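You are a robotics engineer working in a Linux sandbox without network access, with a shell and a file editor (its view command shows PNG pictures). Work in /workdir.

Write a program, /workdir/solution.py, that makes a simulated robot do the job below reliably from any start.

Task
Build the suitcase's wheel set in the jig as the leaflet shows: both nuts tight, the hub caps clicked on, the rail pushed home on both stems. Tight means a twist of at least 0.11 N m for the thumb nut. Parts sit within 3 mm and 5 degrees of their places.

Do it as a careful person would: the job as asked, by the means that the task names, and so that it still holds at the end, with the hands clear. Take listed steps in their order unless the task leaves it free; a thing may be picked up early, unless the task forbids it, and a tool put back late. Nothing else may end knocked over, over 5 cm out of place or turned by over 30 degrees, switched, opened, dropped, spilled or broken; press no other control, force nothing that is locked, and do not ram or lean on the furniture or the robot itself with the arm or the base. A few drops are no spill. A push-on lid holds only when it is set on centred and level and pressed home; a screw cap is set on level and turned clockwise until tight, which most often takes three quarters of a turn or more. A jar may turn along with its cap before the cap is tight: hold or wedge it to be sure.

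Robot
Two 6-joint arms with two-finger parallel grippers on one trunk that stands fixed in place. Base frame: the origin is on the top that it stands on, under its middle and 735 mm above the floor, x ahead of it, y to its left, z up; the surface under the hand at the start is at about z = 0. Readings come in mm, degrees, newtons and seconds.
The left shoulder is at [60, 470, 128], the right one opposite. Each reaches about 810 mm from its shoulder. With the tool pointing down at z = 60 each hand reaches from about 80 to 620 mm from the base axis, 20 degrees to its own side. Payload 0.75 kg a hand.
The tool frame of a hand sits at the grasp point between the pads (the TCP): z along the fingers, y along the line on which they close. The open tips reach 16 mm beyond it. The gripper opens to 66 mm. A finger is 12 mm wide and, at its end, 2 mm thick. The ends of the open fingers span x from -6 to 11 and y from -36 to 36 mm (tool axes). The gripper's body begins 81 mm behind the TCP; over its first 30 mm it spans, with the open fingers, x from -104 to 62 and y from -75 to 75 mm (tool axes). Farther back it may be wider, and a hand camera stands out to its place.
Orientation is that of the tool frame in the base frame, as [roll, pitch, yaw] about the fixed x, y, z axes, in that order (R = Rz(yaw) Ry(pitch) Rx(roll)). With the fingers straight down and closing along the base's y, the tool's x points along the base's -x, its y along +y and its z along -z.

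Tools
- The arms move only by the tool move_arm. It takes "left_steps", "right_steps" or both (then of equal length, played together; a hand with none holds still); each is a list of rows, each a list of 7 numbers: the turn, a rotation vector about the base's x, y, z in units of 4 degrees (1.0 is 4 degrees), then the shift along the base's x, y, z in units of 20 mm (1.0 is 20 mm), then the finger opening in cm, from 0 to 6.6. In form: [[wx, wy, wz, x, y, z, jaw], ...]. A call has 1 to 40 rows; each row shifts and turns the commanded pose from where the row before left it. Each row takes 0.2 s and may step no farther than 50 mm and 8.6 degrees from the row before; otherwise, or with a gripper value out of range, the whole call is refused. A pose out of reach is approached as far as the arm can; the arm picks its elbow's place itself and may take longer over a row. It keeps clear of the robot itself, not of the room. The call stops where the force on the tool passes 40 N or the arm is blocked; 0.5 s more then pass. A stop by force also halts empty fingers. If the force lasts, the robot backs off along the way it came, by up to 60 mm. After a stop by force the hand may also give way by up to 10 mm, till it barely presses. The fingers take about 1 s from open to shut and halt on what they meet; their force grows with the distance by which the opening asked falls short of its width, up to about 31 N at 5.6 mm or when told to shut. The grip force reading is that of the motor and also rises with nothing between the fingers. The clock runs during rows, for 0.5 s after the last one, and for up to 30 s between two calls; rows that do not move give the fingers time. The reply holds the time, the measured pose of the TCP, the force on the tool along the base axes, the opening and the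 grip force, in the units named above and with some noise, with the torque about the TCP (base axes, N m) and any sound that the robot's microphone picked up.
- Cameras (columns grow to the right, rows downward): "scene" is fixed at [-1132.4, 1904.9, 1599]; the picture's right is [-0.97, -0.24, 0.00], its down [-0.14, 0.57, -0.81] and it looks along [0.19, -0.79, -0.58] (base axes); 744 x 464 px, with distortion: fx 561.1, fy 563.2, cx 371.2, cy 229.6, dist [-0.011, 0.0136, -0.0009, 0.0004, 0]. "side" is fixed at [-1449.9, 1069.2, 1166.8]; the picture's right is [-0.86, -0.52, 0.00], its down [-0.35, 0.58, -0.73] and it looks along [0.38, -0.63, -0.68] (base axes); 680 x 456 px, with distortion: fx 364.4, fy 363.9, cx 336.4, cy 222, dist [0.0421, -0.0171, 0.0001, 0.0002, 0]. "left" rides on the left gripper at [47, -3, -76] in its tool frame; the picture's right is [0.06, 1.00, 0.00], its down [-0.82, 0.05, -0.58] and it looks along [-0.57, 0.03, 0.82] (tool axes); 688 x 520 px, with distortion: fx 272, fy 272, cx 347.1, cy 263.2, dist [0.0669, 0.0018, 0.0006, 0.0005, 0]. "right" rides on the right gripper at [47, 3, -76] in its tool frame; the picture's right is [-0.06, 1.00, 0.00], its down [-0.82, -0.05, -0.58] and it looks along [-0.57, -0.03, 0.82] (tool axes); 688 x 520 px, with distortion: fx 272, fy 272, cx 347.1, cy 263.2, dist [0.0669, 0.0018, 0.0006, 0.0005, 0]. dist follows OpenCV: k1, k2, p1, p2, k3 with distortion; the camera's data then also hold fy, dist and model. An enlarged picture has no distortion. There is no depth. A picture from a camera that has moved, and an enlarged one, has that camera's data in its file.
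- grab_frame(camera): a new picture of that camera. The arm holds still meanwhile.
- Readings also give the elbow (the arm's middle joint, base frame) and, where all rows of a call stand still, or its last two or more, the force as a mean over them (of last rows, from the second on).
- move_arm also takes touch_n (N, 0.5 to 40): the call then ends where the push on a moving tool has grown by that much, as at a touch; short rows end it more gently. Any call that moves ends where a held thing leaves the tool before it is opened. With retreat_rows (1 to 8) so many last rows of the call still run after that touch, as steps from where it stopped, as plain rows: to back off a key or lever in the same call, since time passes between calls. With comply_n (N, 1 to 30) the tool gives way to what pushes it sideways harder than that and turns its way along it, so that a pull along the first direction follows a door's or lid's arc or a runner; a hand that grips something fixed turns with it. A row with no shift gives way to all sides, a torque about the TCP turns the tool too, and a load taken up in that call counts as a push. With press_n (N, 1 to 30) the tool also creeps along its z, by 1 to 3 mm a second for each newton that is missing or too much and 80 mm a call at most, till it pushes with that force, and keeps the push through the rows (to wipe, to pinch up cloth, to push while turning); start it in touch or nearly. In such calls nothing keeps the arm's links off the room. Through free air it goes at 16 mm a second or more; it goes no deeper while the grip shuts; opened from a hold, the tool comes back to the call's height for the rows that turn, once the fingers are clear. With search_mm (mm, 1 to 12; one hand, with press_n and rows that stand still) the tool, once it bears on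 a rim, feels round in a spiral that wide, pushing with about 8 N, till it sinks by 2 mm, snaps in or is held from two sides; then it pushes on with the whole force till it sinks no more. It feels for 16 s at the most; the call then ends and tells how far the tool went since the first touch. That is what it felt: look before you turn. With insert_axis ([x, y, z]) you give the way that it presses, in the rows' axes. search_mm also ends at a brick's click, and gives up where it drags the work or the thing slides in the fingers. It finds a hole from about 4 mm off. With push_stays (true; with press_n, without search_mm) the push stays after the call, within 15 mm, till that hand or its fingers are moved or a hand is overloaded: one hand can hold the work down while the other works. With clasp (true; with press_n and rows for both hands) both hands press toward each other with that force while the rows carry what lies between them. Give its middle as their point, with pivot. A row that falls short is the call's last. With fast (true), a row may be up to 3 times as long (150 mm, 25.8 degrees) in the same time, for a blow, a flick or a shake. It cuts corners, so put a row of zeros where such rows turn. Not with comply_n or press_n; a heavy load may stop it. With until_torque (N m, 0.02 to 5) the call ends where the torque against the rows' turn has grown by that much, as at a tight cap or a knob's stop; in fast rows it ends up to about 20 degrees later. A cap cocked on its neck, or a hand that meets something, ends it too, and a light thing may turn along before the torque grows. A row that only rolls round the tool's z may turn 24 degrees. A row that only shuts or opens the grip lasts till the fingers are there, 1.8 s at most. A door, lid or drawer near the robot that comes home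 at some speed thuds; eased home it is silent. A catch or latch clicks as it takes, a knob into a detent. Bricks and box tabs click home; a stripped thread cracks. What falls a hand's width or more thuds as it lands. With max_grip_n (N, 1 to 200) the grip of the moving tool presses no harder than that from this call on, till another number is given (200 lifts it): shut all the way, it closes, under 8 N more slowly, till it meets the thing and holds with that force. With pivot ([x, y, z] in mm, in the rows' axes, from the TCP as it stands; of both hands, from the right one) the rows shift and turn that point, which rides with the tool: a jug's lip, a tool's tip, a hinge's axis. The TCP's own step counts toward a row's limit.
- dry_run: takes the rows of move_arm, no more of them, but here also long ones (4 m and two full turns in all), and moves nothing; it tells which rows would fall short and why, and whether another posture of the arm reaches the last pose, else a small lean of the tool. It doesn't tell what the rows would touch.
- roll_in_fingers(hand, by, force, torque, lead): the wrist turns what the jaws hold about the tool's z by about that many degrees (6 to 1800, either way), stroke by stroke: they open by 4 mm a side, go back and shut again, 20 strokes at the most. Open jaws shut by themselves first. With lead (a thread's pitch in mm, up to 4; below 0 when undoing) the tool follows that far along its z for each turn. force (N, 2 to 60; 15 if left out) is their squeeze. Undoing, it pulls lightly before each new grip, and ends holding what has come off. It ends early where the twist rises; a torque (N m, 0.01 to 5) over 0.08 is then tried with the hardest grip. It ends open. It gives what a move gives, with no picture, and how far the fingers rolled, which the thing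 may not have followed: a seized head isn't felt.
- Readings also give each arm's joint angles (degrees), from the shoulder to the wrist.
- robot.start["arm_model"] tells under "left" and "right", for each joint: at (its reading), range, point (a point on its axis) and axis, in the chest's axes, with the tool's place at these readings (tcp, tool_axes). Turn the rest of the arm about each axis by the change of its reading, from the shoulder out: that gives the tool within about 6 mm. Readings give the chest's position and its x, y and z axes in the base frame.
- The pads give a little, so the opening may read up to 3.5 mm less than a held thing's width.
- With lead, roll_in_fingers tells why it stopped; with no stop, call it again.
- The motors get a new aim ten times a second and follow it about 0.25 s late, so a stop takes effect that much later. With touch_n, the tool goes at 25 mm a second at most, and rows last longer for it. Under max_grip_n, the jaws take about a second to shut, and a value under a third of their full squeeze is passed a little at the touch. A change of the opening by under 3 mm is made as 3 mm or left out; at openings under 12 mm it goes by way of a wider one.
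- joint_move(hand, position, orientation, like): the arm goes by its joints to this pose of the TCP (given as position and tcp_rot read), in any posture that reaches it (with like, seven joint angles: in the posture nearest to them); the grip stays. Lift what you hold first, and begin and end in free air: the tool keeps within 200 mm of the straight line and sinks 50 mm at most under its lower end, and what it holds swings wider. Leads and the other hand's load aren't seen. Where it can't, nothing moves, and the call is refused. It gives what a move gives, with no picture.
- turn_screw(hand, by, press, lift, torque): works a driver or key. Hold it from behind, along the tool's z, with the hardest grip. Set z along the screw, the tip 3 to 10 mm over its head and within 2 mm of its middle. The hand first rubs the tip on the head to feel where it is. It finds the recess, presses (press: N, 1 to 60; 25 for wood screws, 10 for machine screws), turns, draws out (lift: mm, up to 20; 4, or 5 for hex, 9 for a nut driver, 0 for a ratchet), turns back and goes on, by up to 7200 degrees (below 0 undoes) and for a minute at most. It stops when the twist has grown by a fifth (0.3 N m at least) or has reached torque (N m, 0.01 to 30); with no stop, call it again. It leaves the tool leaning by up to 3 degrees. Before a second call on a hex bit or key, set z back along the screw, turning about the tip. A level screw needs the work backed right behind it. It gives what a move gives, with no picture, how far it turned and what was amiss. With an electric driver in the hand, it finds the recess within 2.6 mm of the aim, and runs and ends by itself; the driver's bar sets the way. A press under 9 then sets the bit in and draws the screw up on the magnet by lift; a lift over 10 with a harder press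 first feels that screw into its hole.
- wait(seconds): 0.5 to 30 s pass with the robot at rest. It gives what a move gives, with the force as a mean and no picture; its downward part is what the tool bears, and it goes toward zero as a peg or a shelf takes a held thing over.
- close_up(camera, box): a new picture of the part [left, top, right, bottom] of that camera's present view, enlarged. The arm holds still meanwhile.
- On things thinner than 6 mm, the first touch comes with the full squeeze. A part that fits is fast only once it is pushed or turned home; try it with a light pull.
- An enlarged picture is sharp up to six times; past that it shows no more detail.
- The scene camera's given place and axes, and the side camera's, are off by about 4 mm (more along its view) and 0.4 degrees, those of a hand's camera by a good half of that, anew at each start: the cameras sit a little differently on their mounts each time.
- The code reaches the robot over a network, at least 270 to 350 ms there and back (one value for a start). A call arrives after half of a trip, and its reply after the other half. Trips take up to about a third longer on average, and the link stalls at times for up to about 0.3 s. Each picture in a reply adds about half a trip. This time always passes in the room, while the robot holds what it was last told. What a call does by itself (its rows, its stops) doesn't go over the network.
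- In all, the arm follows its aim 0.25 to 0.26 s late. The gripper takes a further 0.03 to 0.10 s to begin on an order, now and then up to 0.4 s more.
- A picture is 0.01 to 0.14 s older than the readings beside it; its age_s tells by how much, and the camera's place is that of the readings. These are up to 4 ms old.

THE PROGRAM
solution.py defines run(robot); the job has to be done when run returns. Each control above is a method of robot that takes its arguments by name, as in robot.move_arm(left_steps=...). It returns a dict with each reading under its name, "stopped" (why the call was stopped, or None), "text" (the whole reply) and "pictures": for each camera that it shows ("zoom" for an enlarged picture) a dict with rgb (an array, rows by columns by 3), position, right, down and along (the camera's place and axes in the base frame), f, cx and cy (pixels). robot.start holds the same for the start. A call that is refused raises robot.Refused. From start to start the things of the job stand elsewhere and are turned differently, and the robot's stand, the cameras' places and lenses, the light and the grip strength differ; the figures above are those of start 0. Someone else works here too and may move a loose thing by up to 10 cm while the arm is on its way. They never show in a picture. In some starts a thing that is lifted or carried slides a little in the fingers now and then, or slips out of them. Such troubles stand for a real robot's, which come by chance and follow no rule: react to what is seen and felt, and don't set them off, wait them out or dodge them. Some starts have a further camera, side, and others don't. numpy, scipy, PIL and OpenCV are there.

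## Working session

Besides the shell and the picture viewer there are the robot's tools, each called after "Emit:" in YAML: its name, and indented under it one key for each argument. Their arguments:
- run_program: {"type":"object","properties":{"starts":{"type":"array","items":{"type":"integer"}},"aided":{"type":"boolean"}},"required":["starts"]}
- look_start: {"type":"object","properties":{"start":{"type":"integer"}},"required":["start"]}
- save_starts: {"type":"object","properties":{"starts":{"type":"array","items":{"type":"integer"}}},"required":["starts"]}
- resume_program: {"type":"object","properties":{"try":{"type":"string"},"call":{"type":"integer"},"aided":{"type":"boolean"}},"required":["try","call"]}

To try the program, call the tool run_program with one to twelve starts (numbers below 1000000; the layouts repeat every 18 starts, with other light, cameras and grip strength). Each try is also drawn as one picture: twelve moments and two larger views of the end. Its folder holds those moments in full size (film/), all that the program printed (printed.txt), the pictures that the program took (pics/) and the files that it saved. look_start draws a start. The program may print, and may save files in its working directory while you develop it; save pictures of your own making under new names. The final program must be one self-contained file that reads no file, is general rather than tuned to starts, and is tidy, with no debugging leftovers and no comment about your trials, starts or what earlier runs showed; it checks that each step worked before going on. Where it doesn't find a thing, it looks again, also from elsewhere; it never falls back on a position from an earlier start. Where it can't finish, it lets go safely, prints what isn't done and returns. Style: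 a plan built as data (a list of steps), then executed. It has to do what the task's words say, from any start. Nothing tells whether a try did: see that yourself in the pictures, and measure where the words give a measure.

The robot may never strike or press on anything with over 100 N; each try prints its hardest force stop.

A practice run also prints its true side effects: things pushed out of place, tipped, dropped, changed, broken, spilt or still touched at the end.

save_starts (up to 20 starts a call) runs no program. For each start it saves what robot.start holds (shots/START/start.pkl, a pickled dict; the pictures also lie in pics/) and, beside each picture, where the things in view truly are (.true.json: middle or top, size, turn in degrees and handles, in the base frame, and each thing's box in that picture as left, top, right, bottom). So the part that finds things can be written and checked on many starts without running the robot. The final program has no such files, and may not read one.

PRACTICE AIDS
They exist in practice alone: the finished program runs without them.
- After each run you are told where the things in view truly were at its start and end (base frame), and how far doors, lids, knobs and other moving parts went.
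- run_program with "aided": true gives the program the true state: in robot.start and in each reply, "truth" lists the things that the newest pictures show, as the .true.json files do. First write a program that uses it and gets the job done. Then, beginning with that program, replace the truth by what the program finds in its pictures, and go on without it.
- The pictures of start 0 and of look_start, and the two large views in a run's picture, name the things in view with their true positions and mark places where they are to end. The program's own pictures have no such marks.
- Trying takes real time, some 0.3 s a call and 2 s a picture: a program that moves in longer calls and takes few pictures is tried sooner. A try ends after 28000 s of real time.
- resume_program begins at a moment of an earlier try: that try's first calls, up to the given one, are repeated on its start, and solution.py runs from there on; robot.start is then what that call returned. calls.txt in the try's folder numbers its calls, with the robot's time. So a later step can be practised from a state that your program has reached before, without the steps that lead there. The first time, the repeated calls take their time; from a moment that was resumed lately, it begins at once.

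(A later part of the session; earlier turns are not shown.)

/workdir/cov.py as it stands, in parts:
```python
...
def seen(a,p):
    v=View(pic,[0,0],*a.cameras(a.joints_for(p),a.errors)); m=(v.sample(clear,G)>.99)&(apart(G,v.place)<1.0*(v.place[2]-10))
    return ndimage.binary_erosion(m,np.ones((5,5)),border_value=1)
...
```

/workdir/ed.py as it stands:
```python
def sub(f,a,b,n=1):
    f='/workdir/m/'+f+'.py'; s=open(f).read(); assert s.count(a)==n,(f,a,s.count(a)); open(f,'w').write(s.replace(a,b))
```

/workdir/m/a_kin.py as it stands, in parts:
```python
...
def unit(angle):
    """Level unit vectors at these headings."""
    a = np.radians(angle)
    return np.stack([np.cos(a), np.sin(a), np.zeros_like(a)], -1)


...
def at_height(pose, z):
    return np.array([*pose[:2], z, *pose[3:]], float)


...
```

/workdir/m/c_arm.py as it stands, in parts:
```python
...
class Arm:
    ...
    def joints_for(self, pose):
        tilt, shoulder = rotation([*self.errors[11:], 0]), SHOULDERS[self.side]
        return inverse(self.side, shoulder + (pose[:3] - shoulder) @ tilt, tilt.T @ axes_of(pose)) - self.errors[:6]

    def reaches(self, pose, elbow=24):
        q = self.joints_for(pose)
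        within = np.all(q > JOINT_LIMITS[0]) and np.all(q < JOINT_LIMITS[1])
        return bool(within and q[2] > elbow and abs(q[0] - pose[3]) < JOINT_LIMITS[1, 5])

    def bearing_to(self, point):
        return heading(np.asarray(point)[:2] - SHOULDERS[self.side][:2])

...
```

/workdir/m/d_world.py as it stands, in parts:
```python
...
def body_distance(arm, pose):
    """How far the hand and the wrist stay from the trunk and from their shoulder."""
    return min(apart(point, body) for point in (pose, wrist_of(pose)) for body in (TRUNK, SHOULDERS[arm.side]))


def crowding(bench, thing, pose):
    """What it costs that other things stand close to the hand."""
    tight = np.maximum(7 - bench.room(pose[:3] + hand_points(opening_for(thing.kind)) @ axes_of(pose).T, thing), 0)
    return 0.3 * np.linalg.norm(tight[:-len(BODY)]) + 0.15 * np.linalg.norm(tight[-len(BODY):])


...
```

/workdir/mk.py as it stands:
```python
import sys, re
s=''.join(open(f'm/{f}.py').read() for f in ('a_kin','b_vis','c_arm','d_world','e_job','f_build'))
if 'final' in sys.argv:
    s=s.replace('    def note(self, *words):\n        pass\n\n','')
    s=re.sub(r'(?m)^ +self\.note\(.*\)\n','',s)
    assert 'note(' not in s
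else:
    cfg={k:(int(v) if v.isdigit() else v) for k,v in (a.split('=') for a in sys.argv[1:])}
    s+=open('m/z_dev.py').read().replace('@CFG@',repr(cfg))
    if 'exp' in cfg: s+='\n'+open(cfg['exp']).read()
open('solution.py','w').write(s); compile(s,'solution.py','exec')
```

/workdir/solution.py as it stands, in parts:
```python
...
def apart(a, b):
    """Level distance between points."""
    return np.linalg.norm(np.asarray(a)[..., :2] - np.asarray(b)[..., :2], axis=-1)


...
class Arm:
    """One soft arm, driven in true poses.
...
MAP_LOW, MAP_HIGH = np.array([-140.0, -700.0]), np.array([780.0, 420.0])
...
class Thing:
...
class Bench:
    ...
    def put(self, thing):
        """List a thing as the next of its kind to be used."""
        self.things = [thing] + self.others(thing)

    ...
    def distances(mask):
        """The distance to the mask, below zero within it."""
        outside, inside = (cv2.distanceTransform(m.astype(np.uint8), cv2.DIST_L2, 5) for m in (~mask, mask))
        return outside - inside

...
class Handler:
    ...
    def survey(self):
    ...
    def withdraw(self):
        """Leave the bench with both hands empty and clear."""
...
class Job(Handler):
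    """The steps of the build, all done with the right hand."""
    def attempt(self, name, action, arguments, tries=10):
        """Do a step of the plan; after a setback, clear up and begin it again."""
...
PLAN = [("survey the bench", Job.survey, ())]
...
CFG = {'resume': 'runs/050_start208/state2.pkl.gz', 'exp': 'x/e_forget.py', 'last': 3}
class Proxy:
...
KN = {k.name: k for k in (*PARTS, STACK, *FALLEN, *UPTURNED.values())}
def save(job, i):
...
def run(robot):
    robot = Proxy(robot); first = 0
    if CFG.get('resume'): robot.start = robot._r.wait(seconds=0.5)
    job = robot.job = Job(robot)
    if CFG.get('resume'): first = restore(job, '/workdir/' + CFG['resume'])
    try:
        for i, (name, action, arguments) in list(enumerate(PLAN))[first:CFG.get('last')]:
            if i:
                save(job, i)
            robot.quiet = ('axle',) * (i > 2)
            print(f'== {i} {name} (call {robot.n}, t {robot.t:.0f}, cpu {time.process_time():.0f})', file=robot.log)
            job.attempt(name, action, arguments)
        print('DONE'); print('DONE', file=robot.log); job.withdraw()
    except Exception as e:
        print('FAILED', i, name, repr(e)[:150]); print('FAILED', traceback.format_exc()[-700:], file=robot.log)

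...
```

```bash
cd /workdir && cat m/b_vis.py; cat x/e_forget.py; cat lo.sh; ls runs | tail -30
```

```text
# ---------------------------------------------------------------- seeing

TABLE_TINT = np.array([-0.22, -0.17])  # log(red / green) and log(blue / green) of the table in white light
FINGER_SHADE = np.array([[0, 228], [272, 184], [278, 240], [170, 519], [0, 519]])  # an open finger, with a margin
RED, BRASS, BLUE, PALE, STEEL, GREY = (1, -1, 0), (1, 0, -1), (0, -1, 1), (0.3, 0.2, 0.5), (-0.6, 0, 1), None


def colour_ratios(rgb):
    smooth = cv2.GaussianBlur(rgb, (0, 0), 0.8) + 3
    return np.log(smooth[..., 0] / smooth[..., 1]), np.log(smooth[..., 2] / smooth[..., 1]), smooth[..., 1]


def colour_cast(pictures):
    """A camera's cast, from the green table that fills the top of its pictures."""
    a, b, light = colour_ratios(np.vstack([p["rgb"][:200:2, ::2] for p in pictures]).astype(np.float32))
    lit = light > 50
    table = lit & (a + b > -1.0) & (a < np.percentile(a[lit], 15) + 0.08) & (b < 0.1)
    return np.array([np.median(a[table]), np.median(b[table])]) - TABLE_TINT


class View:
    """A picture without its colour cast, and the place and axes of the camera that took it."""

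    def __init__(self, picture, cast, place, axes):
        self.rgb = picture["rgb"] * np.exp([-cast[0], 0, -cast[1]]).astype(np.float32)
        self.f, self.middle = picture["f"], np.array([picture["cx"], picture["cy"]])
        self.distortion = np.array(picture.get("dist", np.zeros(5)), float)
        self.place, self.axes = place, axes

    def project(self, points):
        local = (np.asarray(points, float) - self.place) @ self.axes
        x, y = np.moveaxis(local[..., :2] / np.maximum(local[..., 2:], 1e-3), -1, 0)
        k1, k2, p1, p2 = self.distortion[:4]
        r2 = x * x + y * y
        k = 1 + k1 * r2 + k2 * r2 * r2
        bent = [x * k + 2 * p1 * x * y + p2 * (r2 + 2 * x * x), y * k + p1 * (r2 + 2 * y * y) + 2 * p2 * x * y]
        return np.clip(np.stack(bent, -1) * self.f + self.middle, -1e4, 1e4)

    def contains(self, pixels, margin=2):
        return np.all((pixels > margin) & (pixels < np.array(self.rgb.shape[1::-1]) - 1 - margin), -1)

    def slide(self, point, z):
        """The point at height z that lies behind this one in the picture."""
        ray = np.asarray(point, float) - self.place
        return self.place + ray * (z - self.place[2]) / ray[..., 2:]

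    def sample(self, image, points):
        pixels = self.project(points).astype(np.float32)
        return cv2.remap(image, pixels, None, cv2.INTER_LINEAR, borderMode=cv2.BORDER_CONSTANT)

    def fit(self, outline, colour, guess, yaw=0.0, span=2.0):
        """Lay an outline on the edges where a colour fades outward; None if too little of it shows."""
        if colour is GREY:
            a, b, _ = colour_ratios(self.rgb)
            image = -100 * np.minimum(abs(a) + abs(b), 0.4)
        else:
            image = self.rgb @ np.array(colour, np.float32)
        centre, growth = np.array(guess, float), 0.0
        pixel = max(np.linalg.norm(centre - self.place) / self.f, 0.12)
        for reach in (span, min(span, 1 + 2 * pixel), min(span, 0.4 + 2 * pixel)):
            turn = about(2, yaw)
            arms, normals = outline.points @ turn.T, outline.normals @ turn.T
            points = centre + arms + growth * normals
            points[np.sum((self.place - points) * normals, 1) > 0, 2] -= outline.depth
            steps = np.linspace(-1, 1, 61) * (reach + 2 * pixel)
            lines = points[:, None] + normals[:, None] * steps[:, None]
            seen = self.contains(self.project(lines)).all(1)
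            if seen.sum() < 0.4 * len(seen):
                return None
            pace = steps[1] - steps[0]
            slope = -ndimage.gaussian_filter1d(self.sample(image, lines), max(0.7 * pixel / pace, 0.8), order=1, mode="nearest")
            peak = np.where(abs(steps) <= reach, slope, -np.inf).argmax(1).clip(1, 59)
            before, top, after = (slope[np.arange(len(peak)), peak + k] for k in (-1, 0, 1))
            shifts = steps[peak] + pace * np.clip(0.5 * (before - after) / np.minimum(before - 2 * top + after, -1e-6), -1, 1)
            trust = seen * np.clip(top / max(np.percentile(top[seen], 60), 1e-6), 0, 1) ** 2
            system = np.column_stack([normals[:, :2], np.radians(np.cross(arms, normals)[:, 2]), np.ones(len(arms))])
            weights = trust
            for scale in (reach, reach / 2, 2 * pixel, pixel, 0.6 * pixel, 0.6 * pixel):
                normal = system.T @ (system * weights[:, None]) + np.diag([1e-3, 1e-3, 1e-5, 0.5])
                change = np.linalg.solve(normal, system.T @ (weights * shifts) - [0, 0, 0, 0.5 * growth])
                misses = shifts - system @ change
                weights = trust / (1 + (misses / scale) ** 2) ** 2
            centre[:2] += change[:2]
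            yaw, growth = yaw + change[2], growth + change[3]
        share = np.mean((abs(misses) < 0.15 + 0.6 * pixel) & (trust > 0.1))
        return Fit(centre, yaw, growth, share, np.median(top[seen]) / pace * pixel)

    def bore(self, radius, guess, span):
        """The middle of a level circle along which the colour changes in any way; None if there is none."""
        middle, ways = np.array(guess, float), unit(np.arange(0, 360, 7.5))
        image = np.log(cv2.GaussianBlur(self.rgb, (0, 0), max(0.12 * self.f / np.linalg.norm(middle - self.place), 0.7)) + 12)
        for pitch, n in ((0.4, int(span / 0.4)), (0.1, 4)):
            grid = middle + pitch * np.moveaxis(np.mgrid[-n:n + 1, -n:n + 1, :1], 0, -1).reshape(-1, 1, 3)
            inside, outside = (self.sample(image, grid + (radius + offset) * ways) for offset in (-0.35, 0.35))
            scores = np.tanh(np.linalg.norm(outside - inside, axis=-1) / 0.15).mean(1)
            middle = grid[scores.argmax(), 0]
        return middle if scores.max() > 0.8 else None


@dataclass
class Fit:
    centre: np.ndarray
    yaw: float
    growth: float  # how much wider than its outline the thing looks
    share: float  # how much of the outline lies on edges
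    contrast: float


@dataclass
class Outline:
    points: np.ndarray
    normals: np.ndarray
    depth: float = 0.0  # where the side has the top's colour, the near edge lies this much lower


def circle(radius, depth=0.0):
    normals = unit(np.arange(48) * 7.5)
    return Outline(radius * normals, normals, depth)


def polyline(*edges, depth=0.0, pitch=2.5):
    """An outline of straight edges ((x0, y0), (x1, y1)), each running anticlockwise."""
    points, normals = [], []
    for start, end in np.array(edges, float):
        length = np.linalg.norm(end - start)
        n = max(int(length / pitch), 2)
        points += [[*(start + (end - start) * (k + 0.5) / n), 0] for k in range(n)]
        normals += [[(end - start)[1] / length, (start - end)[0] / length, 0]] * n
    return Outline(np.array(points), np.array(normals), depth)


class Plan:
    """A view laid flat at one height, one cell to the millimetre, with the cells sorted by colour."""

    def __init__(self, view, low, high, z):
        self.view, self.corner = view, np.array([*np.floor(low), z])
        rows, columns = (np.ceil(high) - np.floor(low)).astype(int)
        cells = np.moveaxis(np.mgrid[:rows, :columns, :1], 0, -1)[:, :, 0] + self.corner
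        pixels = view.project(cells).astype(np.float32)
        clear = np.ones(view.rgb.shape[:2], np.float32)
        cv2.fillPoly(clear, [FINGER_SHADE, FINGER_SHADE * [-1, 1] + [694, 0]], 0)
        clear, a, b, light = (cv2.remap(layer, pixels, None, cv2.INTER_LINEAR) for layer in (clear, *colour_ratios(view.rgb)))
        self.seen = (clear > 0.99) & (apart(cells, view.place) < 1.3 * (view.place[2] - z))
        table = (a < -0.1) & (b < -0.03) & (a + b < -0.24)
        grey = ~table & (abs(a) < 0.16) & (b > -0.3) & (b < 0.17)
        colours = {"table": table, "grey": grey, "black": grey & (light < 0.62 * ndimage.maximum_filter(light, 19)),
                   "red": (a > 0.38) & (b > -0.35), "brass": (a > 0.12) & (b < -0.95),
                   "blue": (b >= 0.17) & (a < 0.15), "wood": (a > -0.03) & (b < -0.22)}
        colours["off table"], colours["off wood"] = ~table, ~colours["wood"]
        self.colours = {name: (mask & self.seen).astype(np.float32) for name, mask in colours.items()}

    @classmethod
    def below(cls, view, z=10.0):
        """A plan of all that the view shows from steeply above."""
        rays = np.array([[x, y, 1.0] for x in (-1.2, 0, 1.2) for y in (-0.9, -0.3, 0.3)]) @ view.axes.T
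        drop = np.maximum(-rays[:, 2], np.hypot(*rays[:, :2].T) / 1.3)
        corners = view.place[:2] + rays[:, :2] * ((view.place[2] - z) / drop)[:, None]
        return cls(view, corners.min(0), corners.max(0), z)

    @classmethod
    def around(cls, view, middle, half, z=10.0):
        return cls(view, np.asarray(middle[:2]) - half, np.asarray(middle[:2]) + half, z)

    def match(self, bands, least):
        """Points round which each band (colour, inner and outer radius, wanted or not) looks as it should."""
        score = np.ones(self.seen.shape, np.float32)
        for colour, inner, outer, wanted in bands:
            radii = np.hypot(*np.mgrid[-int(outer):int(outer) + 1, -int(outer):int(outer) + 1])
            band = ((radii >= inner) & (radii <= outer)).astype(np.float32)
            hits, seen = (cv2.filter2D(layer, -1, band / band.sum(), borderType=cv2.BORDER_CONSTANT)
                          for layer in (self.colours[colour], self.seen.astype(np.float32)))
            share = np.clip(hits / np.maximum(seen, 0.1), 0, 1)
            score *= (share if wanted else (1 - share) ** 2) * (seen > (0.85 if wanted else 0.6))
        labels, count = ndimage.label(score > least)
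        return [self.corner + [*cell, 0] for cell in ndimage.center_of_mass(score, labels, range(1, count + 1))]

    def patches(self, colour, least, most):
        """The cells of every patch of this colour whose area lies in this range."""
        labels, _ = ndimage.label(self.colours[colour])
        for label, box in enumerate(ndimage.find_objects(labels), 1):
            cells = np.argwhere(labels[box][..., None] == label)
            if least < len(cells) < most:
                yield cells + [box[0].start, box[1].start, 0] + self.corner

    def silhouette(self, kind, colour, point, level):
        """The place near a point, and the turn, at which a kind's solids best cover a patch of this colour."""
        window = cv2.getRectSubPix(self.colours[colour] + np.float32(0.5) * ~self.seen, (181, 181), (point - self.corner)[1::-1].tolist())
        foot, fits = at_height(self.view.slide(point, level + kind.face), level), []
        for yaw in np.arange(0, max(kind.period, 180), 5.0):
            shape = np.zeros((141, 141), np.uint8)
            for solid in kind.solids:
                corners = self.view.slide(foot + solid @ about(2, yaw).T, point[2]) - point + 70
                cv2.fillConvexPoly(shape, cv2.convexHull(np.int32(16 * corners[:, 1::-1])), 1, shift=4)
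            rim = cv2.dilate(shape, np.ones((9, 9))) - shape
            scores = cv2.matchTemplate(window, np.float32(shape / shape.sum() - rim / rim.sum()), cv2.TM_CCORR)
            best = point + [*np.subtract(np.unravel_index(scores.argmax(), scores.shape), 20), 0]
            fits.append(Fit(self.view.slide(best, level + kind.face), yaw, 0.0, scores.max(), 0.0))
        return max(fits, key=lambda fit: fit.share)


@dataclass
class Tipping:
    """How a fallen part is tipped into its next posture."""
    result: "Kind"
    heights: tuple  # of the point that it is turned about, before and after
    leans: tuple = (-40.0, 50.0)  # of the tool, before and after; within these the gripper's body clears the table
    toward: float = 0.0  # the heading of the lean, from the tool's own


@dataclass(eq=False)
class Kind:
    """What a kind of part looks like, and how it is held."""
    name: str
    outline: Outline
    colour: tuple  # weights of red, green and blue whose sum falls at the outline
    face: float  # height of the outline over the part's foot
    bands: tuple = ()
    width: float = 0.0  # between the fingers
    tips: float = 0.0  # height of the fingertips over the part's foot
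    height: float = 0.0
    foot: float = 0.0  # height of the foot where the part is laid out
    bloom: float = 0.0  # how much wider its shine makes it look
    period: float = 0.0  # the turn after which it looks the same, if it is not round
    skew: float = 0.0  # how far the fingers stand askew on it
    discs: tuple = ()  # (x, y, radius) of circles that cover it from above, if the one between the fingers does not
    solids: tuple = ()  # its convex pieces, if it shows no level face
    tipping: Tipping = None  # only if it has fallen over

    @property
    def proper(self):
        return self.tipping.result.proper if self.tipping else self

    def fits(self, gap):
        """Whether fingers this far apart hold such a part."""
        return -5 < gap - self.width < 2


LEG_EDGES = (((-49, -24.6), (-30.3, -24.6)), ((-30.3, -24.6), (-7.5, -11.1)), ((-5.3, 10.4), (-30, 0.7)), ((-30, 0.7), (-49, 0.7)))
LEG_BOSS, LEG_BORE = unit(np.arange(-105, 100, 12.0)), 4.3
LEG_DISCS = np.array([(0, 0, 12), (-18, -6, 13), (-39, -12, 16), (-58, -12, 6), (-71, -12, 6)])
LEG_MIDDLE, LEG_SLANT = np.array([-21.0, -6.6, 0.0]), 19.0  # the centre and the long axis of its blue body


def leg_outline(side=1):
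    edges = polyline(*LEG_EDGES)
    flip = [1, side, 1]
    return Outline(np.vstack([edges.points, 11.8 * LEG_BOSS]) * flip, np.vstack([edges.normals, LEG_BOSS]) * flip, 13.0)


RAIL_OUTLINE = polyline(((-97, -11), (97, -11)), ((97, 11), (-97, 11)), depth=43, pitch=8)
RAIL_ENDS = polyline(((100, -8), (100, 8)), ((-100, 8), (-100, -8)), pitch=1.5)
RAIL_OUTLINE = Outline(np.vstack([RAIL_OUTLINE.points, RAIL_ENDS.points]), np.vstack([RAIL_OUTLINE.normals, RAIL_ENDS.normals]), 43.0)

AXLE = Kind("axle", circle(13.4), GREY, 8.0, (("grey", 6, 11.5, True), ("grey", 16.5, 19.5, False)), 8.0, 9.0, 62.0,
            bloom=0.75, discs=((0, 0, 13),))
WHEEL = Kind("wheel", circle(18.5), PALE, 12.0, (("black", 20.5, 24, True), ("grey", 13.5, 17, True), ("black", 13.5, 17, False)), 52.0, 3.0, 12.0)
BEARING = Kind("bearing", circle(9.35), RED, 13.0, (("red", 7, 9, True), ("red", 13, 16, False)), 22.0, 6.5, 13.0)
LEG = Kind("leg", leg_outline(), BLUE, 13.0, (), 23.5, 2.0, 13.0, period=360, skew=15, discs=LEG_DISCS)
WASHER = Kind("washer", circle(15.4), PALE, 4.0, (("grey", 7.5, 14, True), ("grey", 19, 22, False)), 31.0, -1.0, 4.0, 18.0)
NUT = Kind("nut", circle(12.5), BRASS, 9.0, (("brass", 6.5, 11, True), ("brass", 18, 21, False)), 26.0, 2.0, 9.0)
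CAP = Kind("cap", circle(15.8, 9.0), BLUE, 12.5, (("blue", 0, 14, True), ("blue", 23, 27, False)), 32.0, 3.0, 12.5)
RAIL = Kind("rail", RAIL_OUTLINE, GREY, 43.0, (), 22.0, 22.0, 43.0, period=180, discs=[(x, 0, 12) for x in range(-90, 91, 10)])
SCREW = Kind("screw", circle(4.0), STEEL, 18.0, (("wood", 0, 2.5, False), ("wood", 5.7, 7.3, True)))
STACK = Kind("castor", circle(26.0), GREY, 0.0, (), 54.0, 0.0, 76.0)
PARTS = {WHEEL: 4, BEARING: 4, NUT: 2, LEG: 2, CAP: 2, WASHER: 2, AXLE: 2, RAIL: 1}  # the most distinct first
LANDMARKS = (WHEEL, BEARING, WASHER, NUT, SCREW)


def cylinder(radius, *centres):
    """Points on upright circles that face along x, round these centres (x, z)."""
    ring = radius * unit(np.arange(0, 360, 22.5))[:, ::-1]
    return np.vstack([ring + [x, 0, z] for x, z in centres])


def on_rim(kind):
    radius, half = kind.width / 2, kind.height / 2
    period = 90 if kind is BEARING else 180  # its flanks mirror the table, and what is left looks square
    return Kind(f"{kind.name} on its rim", None, None, radius, (), kind.width, radius - 6.5, kind.width, period=period,
                solids=(cylinder(radius, (-half, radius), (half, radius)),), tipping=Tipping(kind, (radius, 7.5)))


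def upturned(kind):
    return replace(kind, name=f"upturned {kind.name}", tips=0.5, tipping=Tipping(ON_RIM[kind], (kind.height / 2, kind.width / 2)))


ON_RIM = {kind: on_rim(kind) for kind in (WHEEL, BEARING, WASHER, NUT, CAP)}
UPTURNED = {kind: upturned(kind) for kind in (NUT, CAP)}
LYING_AXLE = Kind("lying axle", None, None, 9.0, (), 8.0, 1.5, 26.0, period=360, discs=[(x, 0, 13) for x in (-24, -8, 8, 24)],
                  solids=(cylinder(7.5, (-29.5, 14.3), (-23.5, 13.3)), cylinder(13.2, (-24, 13.2), (-21, 13.2)), cylinder(4, (-22, 13), (31, 4))),
                  tipping=Tipping(AXLE, (9.0, 30.0), (-42.0, 56.0)))
EDGED_LEG = Kind("leg on its edge", None, None, 15.0, (), 13.0, 10.0, 36.0, period=360, discs=[(x, 0, 9) for x in range(-48, 37, 12)],
                 solids=(cylinder(6.5, (-24, 7), (-24, 20), (36, 12), (36, 26)), cylinder(5.5, (-51, 13), (-24, 13))),
                 tipping=Tipping(LEG, (0.0, 5.0), (0.0, 42.0), -90.0))
UPTURNED_LEG = replace(LEG, name="upturned leg", outline=leg_outline(-1), tips=0.5, skew=-15, discs=LEG_DISCS * [1, -1, 1],
                       tipping=Tipping(LEG, (6.5, 70.0), (-40.0, 78.0)))
FALLEN = (*ON_RIM.values(), LYING_AXLE, UPTURNED_LEG, EDGED_LEG)  # the postures that can be told by sight


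def guesses(plan, kind, level):
    """Rough places and turns at which a part of this kind may lie."""
    if kind.proper is LEG:
        side = 1 if kind is LEG else -1
        for cells in plan.patches("blue", 800, 2600):
            middle = plan.view.slide(cells.mean(0), level + 7)
            along = heading(np.linalg.eigh(np.cov(cells[:, :2].T))[1][:, 1]) - side * LEG_SLANT
            for yaw in (along, along + 180):
                yield middle - about(2, yaw) @ (LEG_MIDDLE * [1, side, 1]), yaw
    elif kind is RAIL:
        grey = cv2.resize(plan.colours["grey"], None, fx=0.25, fy=0.25, interpolation=cv2.INTER_AREA)
        offsets, best = np.moveaxis(np.mgrid[-32:33, -32:33], 0, -1) * 4.0, (0.0,)
        for yaw in range(0, 180, 4):
            along, across = np.moveaxis(abs(offsets @ about(2, yaw)[:2, :2]), -1, 0)
            body, ends = (along < 98) & (across < 10), (along > 108) & (along < 128) & (across < 10)
            flanks = (along < 98) & (across > 14) & (across < 45)
            pattern = body / body.sum() - 0.5 * flanks / flanks.sum() - 0.5 * ends / ends.sum()
            score = cv2.filter2D(grey, -1, pattern.astype(np.float32), borderType=cv2.BORDER_CONSTANT)
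            best = max(best, (score.max(), yaw, np.unravel_index(score.argmax(), score.shape)))
        if best[0] > 0.6:
            yield plan.view.slide(plan.corner + [4 * best[2][0] + 1.5, 4 * best[2][1] + 1.5, 0], level + 21), best[1]
    else:
        for point in plan.match(kind.bands, 0.62 if kind.proper is CAP else 0.45):
            yield plan.view.slide(point, level + kind.face - kind.outline.depth / 2), 0.0


def detect(plan, kind, level=None):
    """The fitted outlines of all parts of this kind that a plan shows, standing at this level."""
    found, level = [], kind.foot if level is None else level
    if kind.solids:
        ground, clear = "off wood" if level else "off table", 14 + kind.height / 2
        spots = plan.match(((ground, 0, 3, True), (ground, clear, clear + 6, False)), 0.33)
        return [fit for fit in (plan.silhouette(kind, ground, spot, level) for spot in spots) if fit.share > 0.58]
    for point, yaw in guesses(plan, kind, level):
        if kind is RAIL:
            return [Fit(np.array([*point[:2], level + RAIL.face]), yaw, 0.0, 1.0, 0.0)]
        span = {LEG: 5.0, SCREW: 1.5}.get(kind.proper, 2.5)
        fit = plan.view.fit(kind.outline, kind.colour, [*point[:2], level + kind.face], yaw, span)
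        if fit and fit.share > 0.65 and abs(fit.growth - kind.bloom) < 1.1 and all(apart(fit.centre, f.centre) > 5 for f in found):
            found.append(fit)
    return found


_restore = restore
def restore(job, f):
    r = _restore(job, f); a = job.arm; a.read(job.robot._r.wait(seconds=0.5)); a.forget(); a.opening = 66.0
    job.recover(); return r
#!/bin/bash
# lo.sh run from to : compact log
sed -n "/^== $2 /,/^== $3 /p" runs/$1*/log.txt | grep -v -E "dry_run|grasp [a-z]+ right 0.0|gap |^[0-9]+ view|^[0-9]+ (sight .* [01]\.[0-9]+ -?[01]\.[0-9]+ [01]\.[0-9]+$|measure [a-z]+ z -?0\.)|sunk .* excess -|at grasp \[ ?-?[01]\.[0-9 ]+ -?[01]\.[0-9 ]+ -?[01]\." | awk '{ if ($1=="truth") {t=$0} else { if (t!="" && ($2=="inspect"||$2=="pride")) print t; if ($2!="measure") t=""; print } }' | sed 's/-0\.00 //; s/ 0\. \]/]/g' | cut -c1-${4:-150}
045_start59
045_start60
045_start61
045_start62
045_start63
045_start65
045_start66
045_start67
045_start68
046_start57
047_start58
048_start58
049_start200
049_start201
049_start202
049_start203
049_start204
049_start205
049_start206
049_start207
049_start208
049_start209
049_start210
049_start211
050_start208
050_start209
051_start208
052_start208
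053_start208
054_start208
```

```bash
cd /workdir && cat > /tmp/p1.py <<'EOF'
from ed import sub
sub('e_job', '''        """This pose at travelling height, drawn in toward the shoulder as far as need be."""
        pose = at_height(pose, max(z, pose[2]))
''', '''        """This pose at travelling height, leaning outward and drawn in toward the shoulder as far as need be."""
        pose = at_height(pose, max(z, pose[2]))
        while arm.joints_for(pose)[4] > 117:
            pose[4:] += 2 * unit(arm.bearing_to(pose) - 90)[:2]
''')
sub('e_job', 'if tipping < 12:', 'if tipping < 4:')
EOF
python /tmp/p1.py; cat runs/054_start208/log.txt | cut -c1-170 | head -70; cat x/e58.py; ls runs/049_start200 runs/049_start201 | head -30
```

```text
== 2 axle 2 in its pocket (call 126, t 284, cpu 1)
126 grasp axle right 0.00 [1.05 0. 0. ]
  TILTED 128 axle[500,-391,9]z[-11.0,29.0]t100
131 sight lying axle [ 501.07 -398.29 0. ] 69.10 65.00 0.00 0.76
131 SETBACK found the lying axle instead
132 grasp lying axle right 1.47 [65. 27. 65.]
134 sight lying axle [ 502.77 -395.52 0. ] 3.24 70.00 0.00 0.62
141 at grasp [ 0.41 0.88 -0.13 0.05 0.27 -0.13]
142 gap 6.50 [ 0.22 1.28 -0.23 -0.03 0.29 -0.08]
142 set down [ 452.57 -450.59 18.25 -22.4 -10.4 -25.24] -3.52 202
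151 grasp lying axle right 0.04 [-22.29 0. 0. ]
  TILTED 153 axle[455,-445,9]z[-11.0,29.0]t100
153 sight lying axle [ 456.31 -452.49 0. ] 1.58 340.00 0.00 0.73
158 at grasp [ 0.52 -0.1 0.05 0.27 -0.14 -0.29]
159 gap 6.70 [ 0.01 -0.2 -0.94 0.27 -0.16 -0.07]
159 set down [ 456.07 -452.03 16.56 -22.4 -0.05 -0.11] -3.75 201
166 grasp lying axle right 0.00 [-22.89 -42. -22.89]
  #169 move_arm: right hand out of reach, approached as far as the arm can: row 7 (row 7: joint 5 at its end (1 is at the shoulder); short by 7.0 mm and 5.0 degrees)
169 SETBACK the right arm stopped short: out of reach
171 grasp lying axle right 0.00 [-22.89 -42. -22.89]
  TILTED 173 axle[457,-440,9]z[-14.0,33.0]t100
  #174 move_arm: right hand out of reach, approached as far as the arm can: row 2 (row 2: joint 5 at its end (1 is at the shoulder); short by 5.0 mm and 0.0 degrees)
174 SETBACK the right arm stopped short: out of reach
  #176 move_arm: right hand out of reach, approached as far as the arm can: row 2 (row 2: joint 5 at its end (1 is at the shoulder); short by 18.0 mm and 0.0 degrees)
176 SETBACK the right arm stopped short: out of reach
  #178 move_arm: right hand out of reach, approached as far as the arm can: row 2 (row 2: joint 5 at its end (1 is at the shoulder); short by 16.0 mm and 0.0 degrees)
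178 SETBACK the right arm stopped short: out of reach
  #180 move_arm: right hand out of reach, approached as far as the arm can: row 2 (row 2: joint 5 at its end (1 is at the shoulder); short by 19.0 mm and 0.0 degrees)
180 SETBACK the right arm stopped short: out of reach
  #182 move_arm: right hand out of reach, approached as far as the arm can: row 2 (row 2: joint 5 at its end (1 is at the shoulder); short by 17.0 mm and 0.0 degrees)
182 SETBACK the right arm stopped short: out of reach
  #184 move_arm: right hand out of reach, approached as far as the arm can: row 2 (row 2: joint 5 at its end (1 is at the shoulder); short by 16.0 mm and 0.0 degrees)
184 SETBACK the right arm stopped short: out of reach
  #186 move_arm: right hand out of reach, approached as far as the arm can: row 2 (row 2: joint 5 at its end (1 is at the shoulder); short by 12.0 mm and 0.0 degrees)
186 SETBACK the right arm stopped short: out of reach
  #188 move_arm: right hand out of reach, approached as far as the arm can: row 2 (row 2: joint 5 at its end (1 is at the shoulder); short by 25.0 mm and 0.0 degrees)
188 SETBACK the right arm stopped short: out of reach
FAILED Traceback (most recent call last):
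  File "solution.py", line 1830, in run
    job.attempt(name, action, arguments)
    ~~~~~~~~~~~^^^^^^^^^^^^^^^^^^^^^^^^^
  File "solution.py", line 1421, in attempt
    raise Impasse(trouble)
<run_path>.Impasse: the right arm stopped short: out of reach

_restore = restore
def restore(job, f):
    r = _restore(job, f); a = job.arm; a.forget(); a.opening = 66.0
    nut = job.next_loose(NUT); nut.foot[:2] = (163, -156)
    job.recover(); return r
runs/049_start200:
calls.txt
film
film.png
pics
printed.txt
solution.py

runs/049_start201:
calls.txt
film
film.png
pics
printed.txt
solution.py
```

View /workdir/start0/pics/000_scene.png

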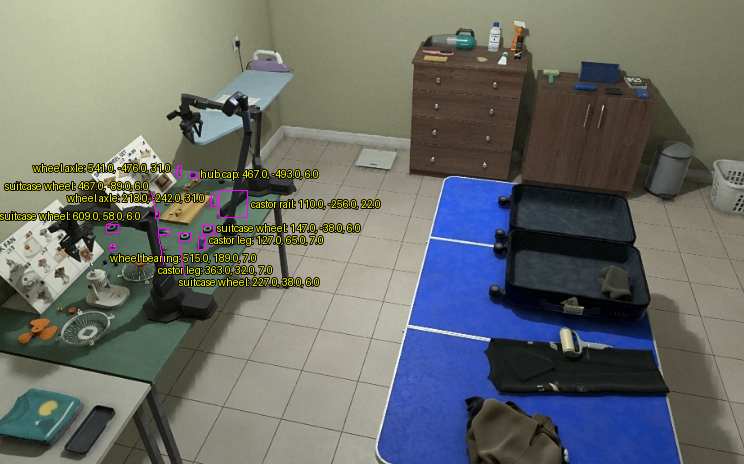

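```bash
cd /workdir && python mk.py resume=runs/050_start208/state2.pkl.gz exp=x/e_forget.py last=3
```

```text
(no output)
```

Emit:
resume_program:
  try: "050_start208"
  call: 136
  aided: true

```text
start 208: the program ran to its end; ended at 567 s after 126 calls; force stops 0; side effects: none; picture: runs/055_start208/film.png
truly, at the start (base frame, mm): wheel axle middle [222.0, -358.0, 31.0], turned -36.0 degrees; wheel bearing middle [250.0, 50.0, 7.0], turned 28.0 degrees; suitcase wheel middle [51.0, -179.0, 6.0], turned 111.0 degrees; suitcase wheel middle [567.0, 81.0, 6.0], turned -108.0 degrees; castor leg middle [458.0, -199.0, 7.0], turned -19.0 degrees; wheel washer middle [304.0, -419.0, 20.0], turned -74.0 degrees; wheel axle middle [476.0, -455.0, 31.0], turned 164.0 degrees; suitcase wheel middle [116.0, 46.0, 6.0], turned 100.0 degrees; wheel bearing middle [21.0, -302.0, 7.0], turned -58.0 degrees; suitcase wheel middle [306.0, 143.0, 6.0], turned 179.0 degrees; castor leg middle [425.0, 3.0, 7.0], turned -129.0 degrees; wheel washer middle [321.0, -479.0, 20.0], turned -74.0 degrees; castor rail middle [225.0, -142.0, 22.0], turned -90.0 degrees; hub cap middle [541.0, -488.0, 6.0], turned -94.0 degrees; thumb nut middle [415.0, -379.0, 5.0], turned -81.0 degrees; hub cap middle [187.0, -488.0, 6.0], turned 167.0 degrees
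truly, at the end (base frame, mm): wheel axle middle [375.0, -244.0, 43.0], turned -94.0 degrees; wheel bearing middle [250.0, 50.0, 7.0], turned 28.0 degrees; suitcase wheel middle [51.0, -179.0, 6.0], turned 111.0 degrees; suitcase wheel middle [567.0, 81.0, 6.0], turned -108.0 degrees; castor leg middle [458.0, -199.0, 7.0], turned -19.0 degrees; wheel washer middle [304.0, -419.0, 20.0], turned -74.0 degrees; wheel axle middle [375.0, -94.0, 43.0], turned 28.0 degrees; suitcase wheel middle [116.0, 46.0, 6.0], turned 100.0 degrees; wheel bearing middle [21.0, -302.0, 7.0], turned -58.0 degrees; suitcase wheel middle [306.0, 143.0, 6.0], turned 179.0 degrees; castor leg middle [425.0, 3.0, 7.0], turned -129.0 degrees; wheel washer middle [321.0, -479.0, 20.0], turned -74.0 degrees; castor rail middle [225.0, -142.0, 22.0], turned -90.0 degrees; hub cap middle [541.0, -488.0, 6.0], turned -94.0 degrees; thumb nut middle [415.0, -379.0, 5.0], turned -81.0 degrees; hub cap middle [187.0, -488.0, 6.0], turned 167.0 degrees
Setback in 'axle 2 in its pocket': found the lying axle instead.
Setback in 'axle 2 in its pocket': the lying axle cannot be taken.
DONE
```

```bash
cd /workdir && cat runs/055_start208/log.txt | cut -c1-170 | head -70
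```

```text
== 2 axle 2 in its pocket (call 126, t 284, cpu 1)
126 grasp axle right 0.00 [1.05 0. 0. ]
  TILTED 128 axle[500,-391,9]z[-11.0,29.0]t100
131 sight lying axle [ 501.4 -397.05 0. ] 70.37 65.00 0.00 0.75
131 SETBACK found the lying axle instead
132 grasp lying axle right 1.64 [65. 27. 65.]
134 sight lying axle [ 501.95 -395.27 0. ] 1.86 65.00 0.00 0.63
139 at grasp [ 0.67 -0.33 0.03 0.53 -0.35 -0.29]
140 gap 6.50 [ 0.67 -0.33 -0.07 0.53 -0.26 -0.33]
140 set down [ 451.37 -450.09 18.4 -22.4 -10.25 -24.87] -3.52 104
149 grasp lying axle right 0.04 [-22.85 0. 0. ]
  TILTED 151 axle[456,-443,9]z[-10.0,28.0]t100
151 sight lying axle [ 456.8 -450.23 0. ] 1.92 335.00 0.00 0.72
154 at grasp [-0.22 0.64 -0.85 -0.13 -0.09 -0.17]
155 gap 6.70 [-0.62 0.95 -1.75 -0.23 -0.04 -0.09]
155 set down [ 455.11 -451.63 15.75 -22.4 -0.04 -0.09] -3.74 108
162 grasp lying axle right 0.04 [-22.3 0. 0. ]
  TILTED 164 axle[456,-447,9]z[-11.0,30.0]t100
164 sight lying axle [ 456.92 -454.62 0. ] 1.71 340.00 0.00 0.72
169 at grasp [ 0.77 0.53 -0.06 -0.12 0.16 -0.63]
170 gap 6.70 [ 0.37 0.33 -1.36 -0.12 0.14 -0.4 ]
170 set down [ 456.21 -452.09 16.14 -22.4 -0.13 -0.31] -3.74 107
177 SETBACK the lying axle cannot be taken
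180 grasp lying axle right 0.00 [-22.29 -42. -22.29]
  TILTED 182 axle[458,-439,9]z[-14.0,32.0]t100
187 sight lying axle [ 459.2 -446.26 0. ] 5.89 335.00 0.00 0.68
187 grasp lying axle right 0.00 [-25. -42. -25.]
193 sight lying axle [ 457.4 -446.15 0. ] 1.80 335.00 0.00 0.62
198 at grasp [-1.39 0.52 -0.69 0.08 0.32 0.57]
199 gap 6.70 [-2.08 0.83 -1.29 -0.04 0.39 0.87]
208 tipped [ 0.17 -0.25 1.18 -0.1 0.1 -0.24]
214 grasp axle right 0.00 [2.78 0. 0. ]
217 sight axle [ 457.5 -445.59 0. ] 9.35 -0.00 0.21 0.88
221 at grasp [-2.04 0.06 -1.06 0.17 -0.03 0.55]
222 gap 6.70 [-2.03 0.16 -1.16 0.17 -0.03 0.55]
    truth axle[458,-438,31]z[0.0,62.0]t0
223 measure axle z -0.00 ([-0.1 0.14 0. ] -0.00 -0.17 0.48 1.26)
    truth axle[375,-92,69]z[38.0,100.0]t0
226 measure axle z 37.94 ([0.26 0.1 0. ] -0.00 -0.01 0.44 0.94)
229 engaged [-0.3 -2.19 0.93]
230 dipped [-0.3 -1.99 -0.27]
231 stirred [-0.17 -0.35 -1.98]
233 twisted [-0.34 -0.63 -5.17]
235 sunk 12.00 excess -0.26 off [-0.21 0.51 0.01 0.03 0.2 ] [-4. -3. 8.]
    truth axle[375,-94,43]z[12.0,74.0]t0
242 measure axle z 12.00 ([-0.3 -0.36 0. ] 0.00 0.05 0.88 10.78)
    truth axle[375,-94,43]z[12.0,74.0]t0
244 measure axle z 12.00 ([-0.23 -0.35 0. ] -0.00 0.11 1.00 14.23)
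244 inspect axle [-0.23 -0.36 -0.22] -0.00
DONE
```

```bash
cd /workdir && cat > /tmp/p1.py <<'EOF'
from ed import sub
sub('d_world', '''    if not all(arm.reaches(pose, 32) and arm.joints_for(pose)[4] > 16 and body_distance(arm, pose) > 200 for pose in poses):
        return (np.inf, *grasp)
    return (4 * max(crowding(bench, thing, pose) for pose in poses), *grasp)
''', '''    _, _, elbow, _, wrist, _ = np.transpose([arm.joints_for(pose) for pose in poses])
    leeway = min(*elbow - 32, *wrist - 16, *120 - wrist, *(body_distance(arm, pose) / 2 - 100 for pose in poses))
    if leeway < 0 or not all(map(arm.reaches, poses)):
        return (np.inf, *grasp)
    return (4 * max(crowding(bench, thing, pose) for pose in poses) + max(10 - leeway, 0) / 3, *grasp)
''')
EOF
python /tmp/p1.py; for r in 200 201; do cat runs/049_start$r/printed.txt | cut -c1-200; wc -l runs/049_start$r/calls.txt; grep -n -i -E "heard|thud|left the|slip" runs/049_start$r/calls.txt | cut -c1-200 | head; done; sed -n 300,304p runs/049_start200/calls.txt | cut -c1-250; cat pc.py | head -20
```

```text
Setback in 'leg 2': the right arm stopped short: stopped in row 7 (right hand): the held thing left the tool; the commanded pose is now the measured one.
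Stopped: the leg cannot be found. Not done: leg 2, upper bearing 1, upper wheel 1, upper bearing 2, upper wheel 2, washer 1, washer 2, thumb nut 1, thumb nut 2, hub cap 1, hub cap 2, rail behind the s
566 runs/049_start200/calls.txt
Setback in 'upper bearing 1': the right arm stopped short: stopped in row 6 (right hand): the held thing left the tool; the commanded pose is now the measured one.
Setback in 'upper bearing 1': the right arm stopped short: stopped in row 6 (right hand): the held thing left the tool; the commanded pose is now the measured one.
Stopped: the bearing cannot be found. Not done: upper bearing 1, upper wheel 1, upper bearing 2, upper wheel 2, washer 1, washer 2, thumb nut 1, thumb nut 2, hub cap 1, hub cap 2, rail behind the stem
727 runs/049_start201/calls.txt
300 565.0 s move_arm
301 567.0 s move_arm
302 568.6 s move_arm
303 570.1 s move_arm
304 570.5 s close_up
"""python pc.py RUNDIR cols gain call call ... -> v/a.png"""
import sys,glob,os,cv2,numpy as np
def files(run):
    calls=[l.split() for l in open(run+'/calls.txt') if l.split()[-1] in('grab_frame','close_up')]
    fs=sorted([f for f in glob.glob(run+'/pics/*.png') if not os.path.basename(f).startswith('000')],key=lambda p:int(os.path.basename(p).split('_')[0]))
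    return dict(zip([int(c[0]) for c in calls][-len(fs):],fs))
if __name__=='__main__':
    cols,gain=int(sys.argv[2]),float(sys.argv[3]); ims=[]; run=sys.argv[1]; m=files(run)
    for c in sys.argv[4:]:
        if '/' in c: run=c; m=files(run); continue
        k=min(m,key=lambda k:abs(k-int(c))); im=cv2.imread(m[k]); im=cv2.resize(np.clip(im*gain,0,255).astype(np.uint8),(688,520))
        cv2.putText(im,f'{run[-7:]} {k}',(5,25),0,0.8,(0,255,255),2); ims.append(im)
    ims+=[ims[0]*0]*(-len(ims)%cols); out=np.vstack([np.hstack(ims[i:i+cols]) for i in range(0,len(ims),cols)])
    s=min(1,1380/out.shape[1]); os.path.exists('v/a.png') and os.remove('v/a.png'); cv2.imwrite('v/a.png',cv2.resize(out,None,fx=s,fy=s,interpolation=cv2.INTER_AREA))
```

```bash
cd /workdir && for r in 200 201; do echo; awk '{c=substr($NF,1,1); if ($NF=="dry_run") c="d"; if ($NF=="joint_move") c="j"; if (NR%50==1) printf "\n%d ", $1; printf "%s", c}' runs/049_start$r/calls.txt | tail -7; done
```

```text
251 jmcmmmmmmmmmmmmmmcmcmjmgmmmmmmmmcmjmgmmcmmmmmmmmmm
301 mmmcmmmmmmmmmcmgmmmmmmmcmjmcmmmmmmmmmmmmmcmcmjmdjm
351 gmmgjmgdmgmjmgmmmmmmcdmjmmmmmmmmjmdmgmmmmmcmjmcmmm
401 mmmmmmmmmmcmcmjmmgmmmmmmmcdmjmmmmmmmmmdmgmmmmmmcmm
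451 mmjdmgmmgmgmjmgmgmjmgmmmgmjmmgjmgmgmgjmgmmgmgmmmgm
501 gjmgmmjmgmgmgjmmgjmmgmmgmjmgmmgjmmgmmgjmgmgmmgmjmg
551 mgmgjmgmgmgjmgmm
401 mmmmmmmmdmgmmmmcmjmcmmmmmmmmmmmmmmmmmmmcmcmjmgmmmm
451 mmmcdmjmmmmmmmdddddddddddddddddddddddddddddddddddd
501 dddddddddddddddddddddddddddddmmdjmdddddjmdddmddddd
551 ddmgmmmmmmmmmmmmmcdmjmmmmmmmmgmmmmmmmcmmmmjmgmmgmm
601 mmmmcmmmmjmgmmgmgmgjmgmgjmgmgjmgmgmgmgjmgmmgjmgmmg
651 jmgmmgmjmgmgmgjmgmmgmmgjmmgjmgmmmgmmgjmgmmgjmmgjmm
701 gmmgmjmgmmgjmgmmgjmgmgmgmjm
```

```bash
cd /workdir && cat > x/e_resurvey.py <<'EOF'
def run(robot):
    robot = Proxy(robot)
    st = robot._r.wait(seconds=0.5); st['pictures'] = {s: robot._r.grab_frame(camera=s)['pictures'][s] for s in ('left', 'right')}
    robot.start = st; job = robot.job = Job(robot); seen = {}
    _pic = Arm.picture
    def picture(s):
        r = s.robot.grab_frame(camera=s.side); T = r['truth']; T = T.get('things', T) if isinstance(T, dict) else T
        for t in T:
            if 'centre' in t and t.get('tilt', 0) > 6 and t['name'].split()[-1] in KN and t['name'].split()[0] in ('wheel', 'suitcase', 'castor', 'thumb', 'hub'): seen[t['name']] = t['centre']
        return r['pictures'][s.side]
    Arm.picture = picture; job.survey(); Arm.picture = _pic
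    mask = job.bench.other <= 0; g = np.moveaxis(np.mgrid[:mask.shape[0], :mask.shape[1]], 0, -1) + MAP_LOW
    for n, c in seen.items():
        mask &= apart(g, c) > (60 if 'leg' in n else 30)
        job.bench.put(Thing(KN[n.split()[-1]], np.array([c[0] + 30, c[1] - 25, 0.0])))
    job.bench.other = job.bench.distances(mask); print(seen)
    try:
        for i, (name, action, arguments) in list(enumerate(PLAN))[CFG['first']:CFG.get('last')]:
            save(job, i)
            print(f'== {i} {name} (call {robot.n}, t {robot.t:.0f}, cpu {time.process_time():.0f})', file=robot.log)
            job.attempt(name, action, arguments)
        print('DONE'); print('DONE', file=robot.log); job.withdraw()
    except Exception as e:
        print('FAILED', i, name, repr(e)[:150]); print('FAILED', traceback.format_exc()[-700:], file=robot.log)
EOF
python mk.py exp=x/e_resurvey.py first=8 last=9; python - <<'EOF'
import solution
print([(i,p[0]) for i,p in enumerate(solution.PLAN)])
EOF
```

```text
[(0, 'survey the bench'), (1, 'axle 1 in its pocket'), (2, 'axle 2 in its pocket'), (3, 'lower bearing 1'), (4, 'lower wheel 1'), (5, 'lower bearing 2'), (6, 'lower wheel 2'), (7, 'leg 1'), (8, 'leg 2'), (9, 'upper bearing 1'), (10, 'upper wheel 1'), (11, 'upper bearing 2'), (12, 'upper wheel 2'), (13, 'washer 1'), (14, 'washer 2'), (15, 'thumb nut 1'), (16, 'thumb nut 2'), (17, 'hub cap 1'), (18, 'hub cap 2'), (19, 'rail behind the stems'), (20, 'rail home')]
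```

Emit:
resume_program:
  try: "049_start200"
  call: 453
  aided: true

```text
start 200: the program ran to its end; ended at 1339 s after 197 calls; force stops 0; side effects: none; picture: runs/056_start200/film.png
truly, at the start (base frame, mm): wheel axle middle [394.0, -454.0, 31.0], turned -56.0 degrees; suitcase wheel middle [138.0, -64.0, 6.0], turned 48.0 degrees; wheel bearing middle [268.0, -16.0, 7.0], turned 168.0 degrees; suitcase wheel middle [274.0, 43.0, 6.0], turned -167.0 degrees; castor leg middle [421.0, 46.0, 7.0], turned -14.0 degrees; wheel washer middle [480.0, -405.0, 20.0], turned -80.0 degrees; wheel axle middle [345.0, -462.0, 31.0], turned 5.0 degrees; wheel bearing middle [267.0, -360.0, 7.0], turned -165.0 degrees; suitcase wheel middle [455.0, 157.0, 6.0], turned 66.0 degrees; wheel bearing middle [453.0, -109.0, 7.0], turned 166.0 degrees; suitcase wheel middle [299.0, 138.0, 6.0], turned -70.0 degrees; castor leg middle [144.0, 156.0, 7.0], turned 99.0 degrees; wheel washer middle [491.0, -466.0, 20.0], turned -80.0 degrees; castor rail middle [212.0, -192.0, 22.0], turned -89.0 degrees; hub cap middle [217.0, -480.0, 6.0], turned 137.0 degrees; thumb nut middle [461.0, -322.0, 5.0], turned 3.0 degrees
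truly, at the end (base frame, mm): wheel axle middle [375.0, -94.0, 43.0], turned -30.0 degrees; wheel bearing middle [490.0, -211.0, 7.0], turned -54.0 degrees; suitcase wheel middle [375.0, -244.0, 26.0], turned -31.0 degrees; wheel bearing middle [374.0, -95.0, 27.0], turned 103.0 degrees; suitcase wheel middle [375.0, -95.0, 26.0], turned 127.0 degrees; castor leg middle [248.0, 38.0, 18.0], turned -58.0 degrees; wheel washer middle [480.0, -405.0, 20.0], turned -80.0 degrees; wheel axle middle [375.0, -244.0, 43.0], turned 30.0 degrees; wheel bearing middle [374.0, -245.0, 27.0], turned 167.0 degrees; suitcase wheel middle [455.0, 157.0, 6.0], turned 66.0 degrees; wheel bearing middle [453.0, -109.0, 7.0], turned 166.0 degrees; suitcase wheel middle [299.0, 138.0, 6.0], turned -70.0 degrees; castor leg middle [342.0, -250.0, 40.0], turned -91.0 degrees; wheel washer middle [491.0, -466.0, 20.0], turned -80.0 degrees; castor rail middle [212.0, -192.0, 22.0], turned -89.0 degrees; hub cap middle [217.0, -480.0, 6.0], turned 137.0 degrees
{'castor leg': [248.0, 38.0, 18.0]}
FAILED 8 leg 2 Impasse('the leg cannot be found')
```

```bash
cd /workdir && cat runs/056_start200/log.txt | cut -c1-220 | head -40; tail -5 runs/056_start200/calls.txt; ls runs/056_start200/pics | tail -3
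```

```text
  TILTED 5 leg[248,38,18]z[-16.0,52.0]t90
32 calibrated left 28 0.04 [-0. -0.09 0.48 2.11 -0.61 -2. -1.76 0.77 -2.4 0.09 -0.13 0.26 -0.4 ]
86 calibrated right 68 0.04 [ 0.1 0.09 -0.41 -1.19 -0.71 2.15 -1.28 -0.18 -0.22 -0.07 -0.33 -0.17 0.15]
86 aligned [-0.66 0.74] 123
86 jig [ 336.82 -173.92 18. ] 0.47 ((cap 222.00 -480.00) (nut 132.00 -266.00) (cap 131.00 -198.00) (rail 212.00 -195.00) (washer 484.00 -402.00) (nut 464.00 -319.00) (washer 495.00 -463.00) (bearing 379.00 -107.00) (bear
== 8 leg 2 (call 86, t 1010, cpu 49)
86 grasp leg right 5.99 [184.95 0. 0. ]
FAILED ^^^^^^^^^^^^^^^^^^^^^^^
  File "solution.py", line 1420, in attempt
    return action(self, *arguments)
  File "solution.py", line 1543, in slide_on
    arm, hold = self.arm, self.fetch(self.next_loose(kind))
                          ~~~~~~~~~~^^^^^^^^^^^^^^^^^^^^^^^
  File "solution.py", line 1371, in fetch
    if self.pick(thing):
       ~~~~~~~~~^^^^^^^
  File "solution.py", line 1248, in pick
    if self.still_there(arm, thing):
       ~~~~~~~~~~~~~~~~^^^^^^^^^^^^
  File "solution.py", line 1176, in still_there
    moved = self.search(thing)
  File "solution.py", line 1163, in search
    raise Impasse(f"the {thing.kind.name} cannot be found")
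<run_path>.Impasse: the leg cannot be found

646 1329.4 s joint_move
647 1331.5 s move_arm
648 1332.0 s grab_frame
649 1337.8 s move_arm
650 1338.2 s grab_frame
706_right.png
708_right.json
708_right.png
```

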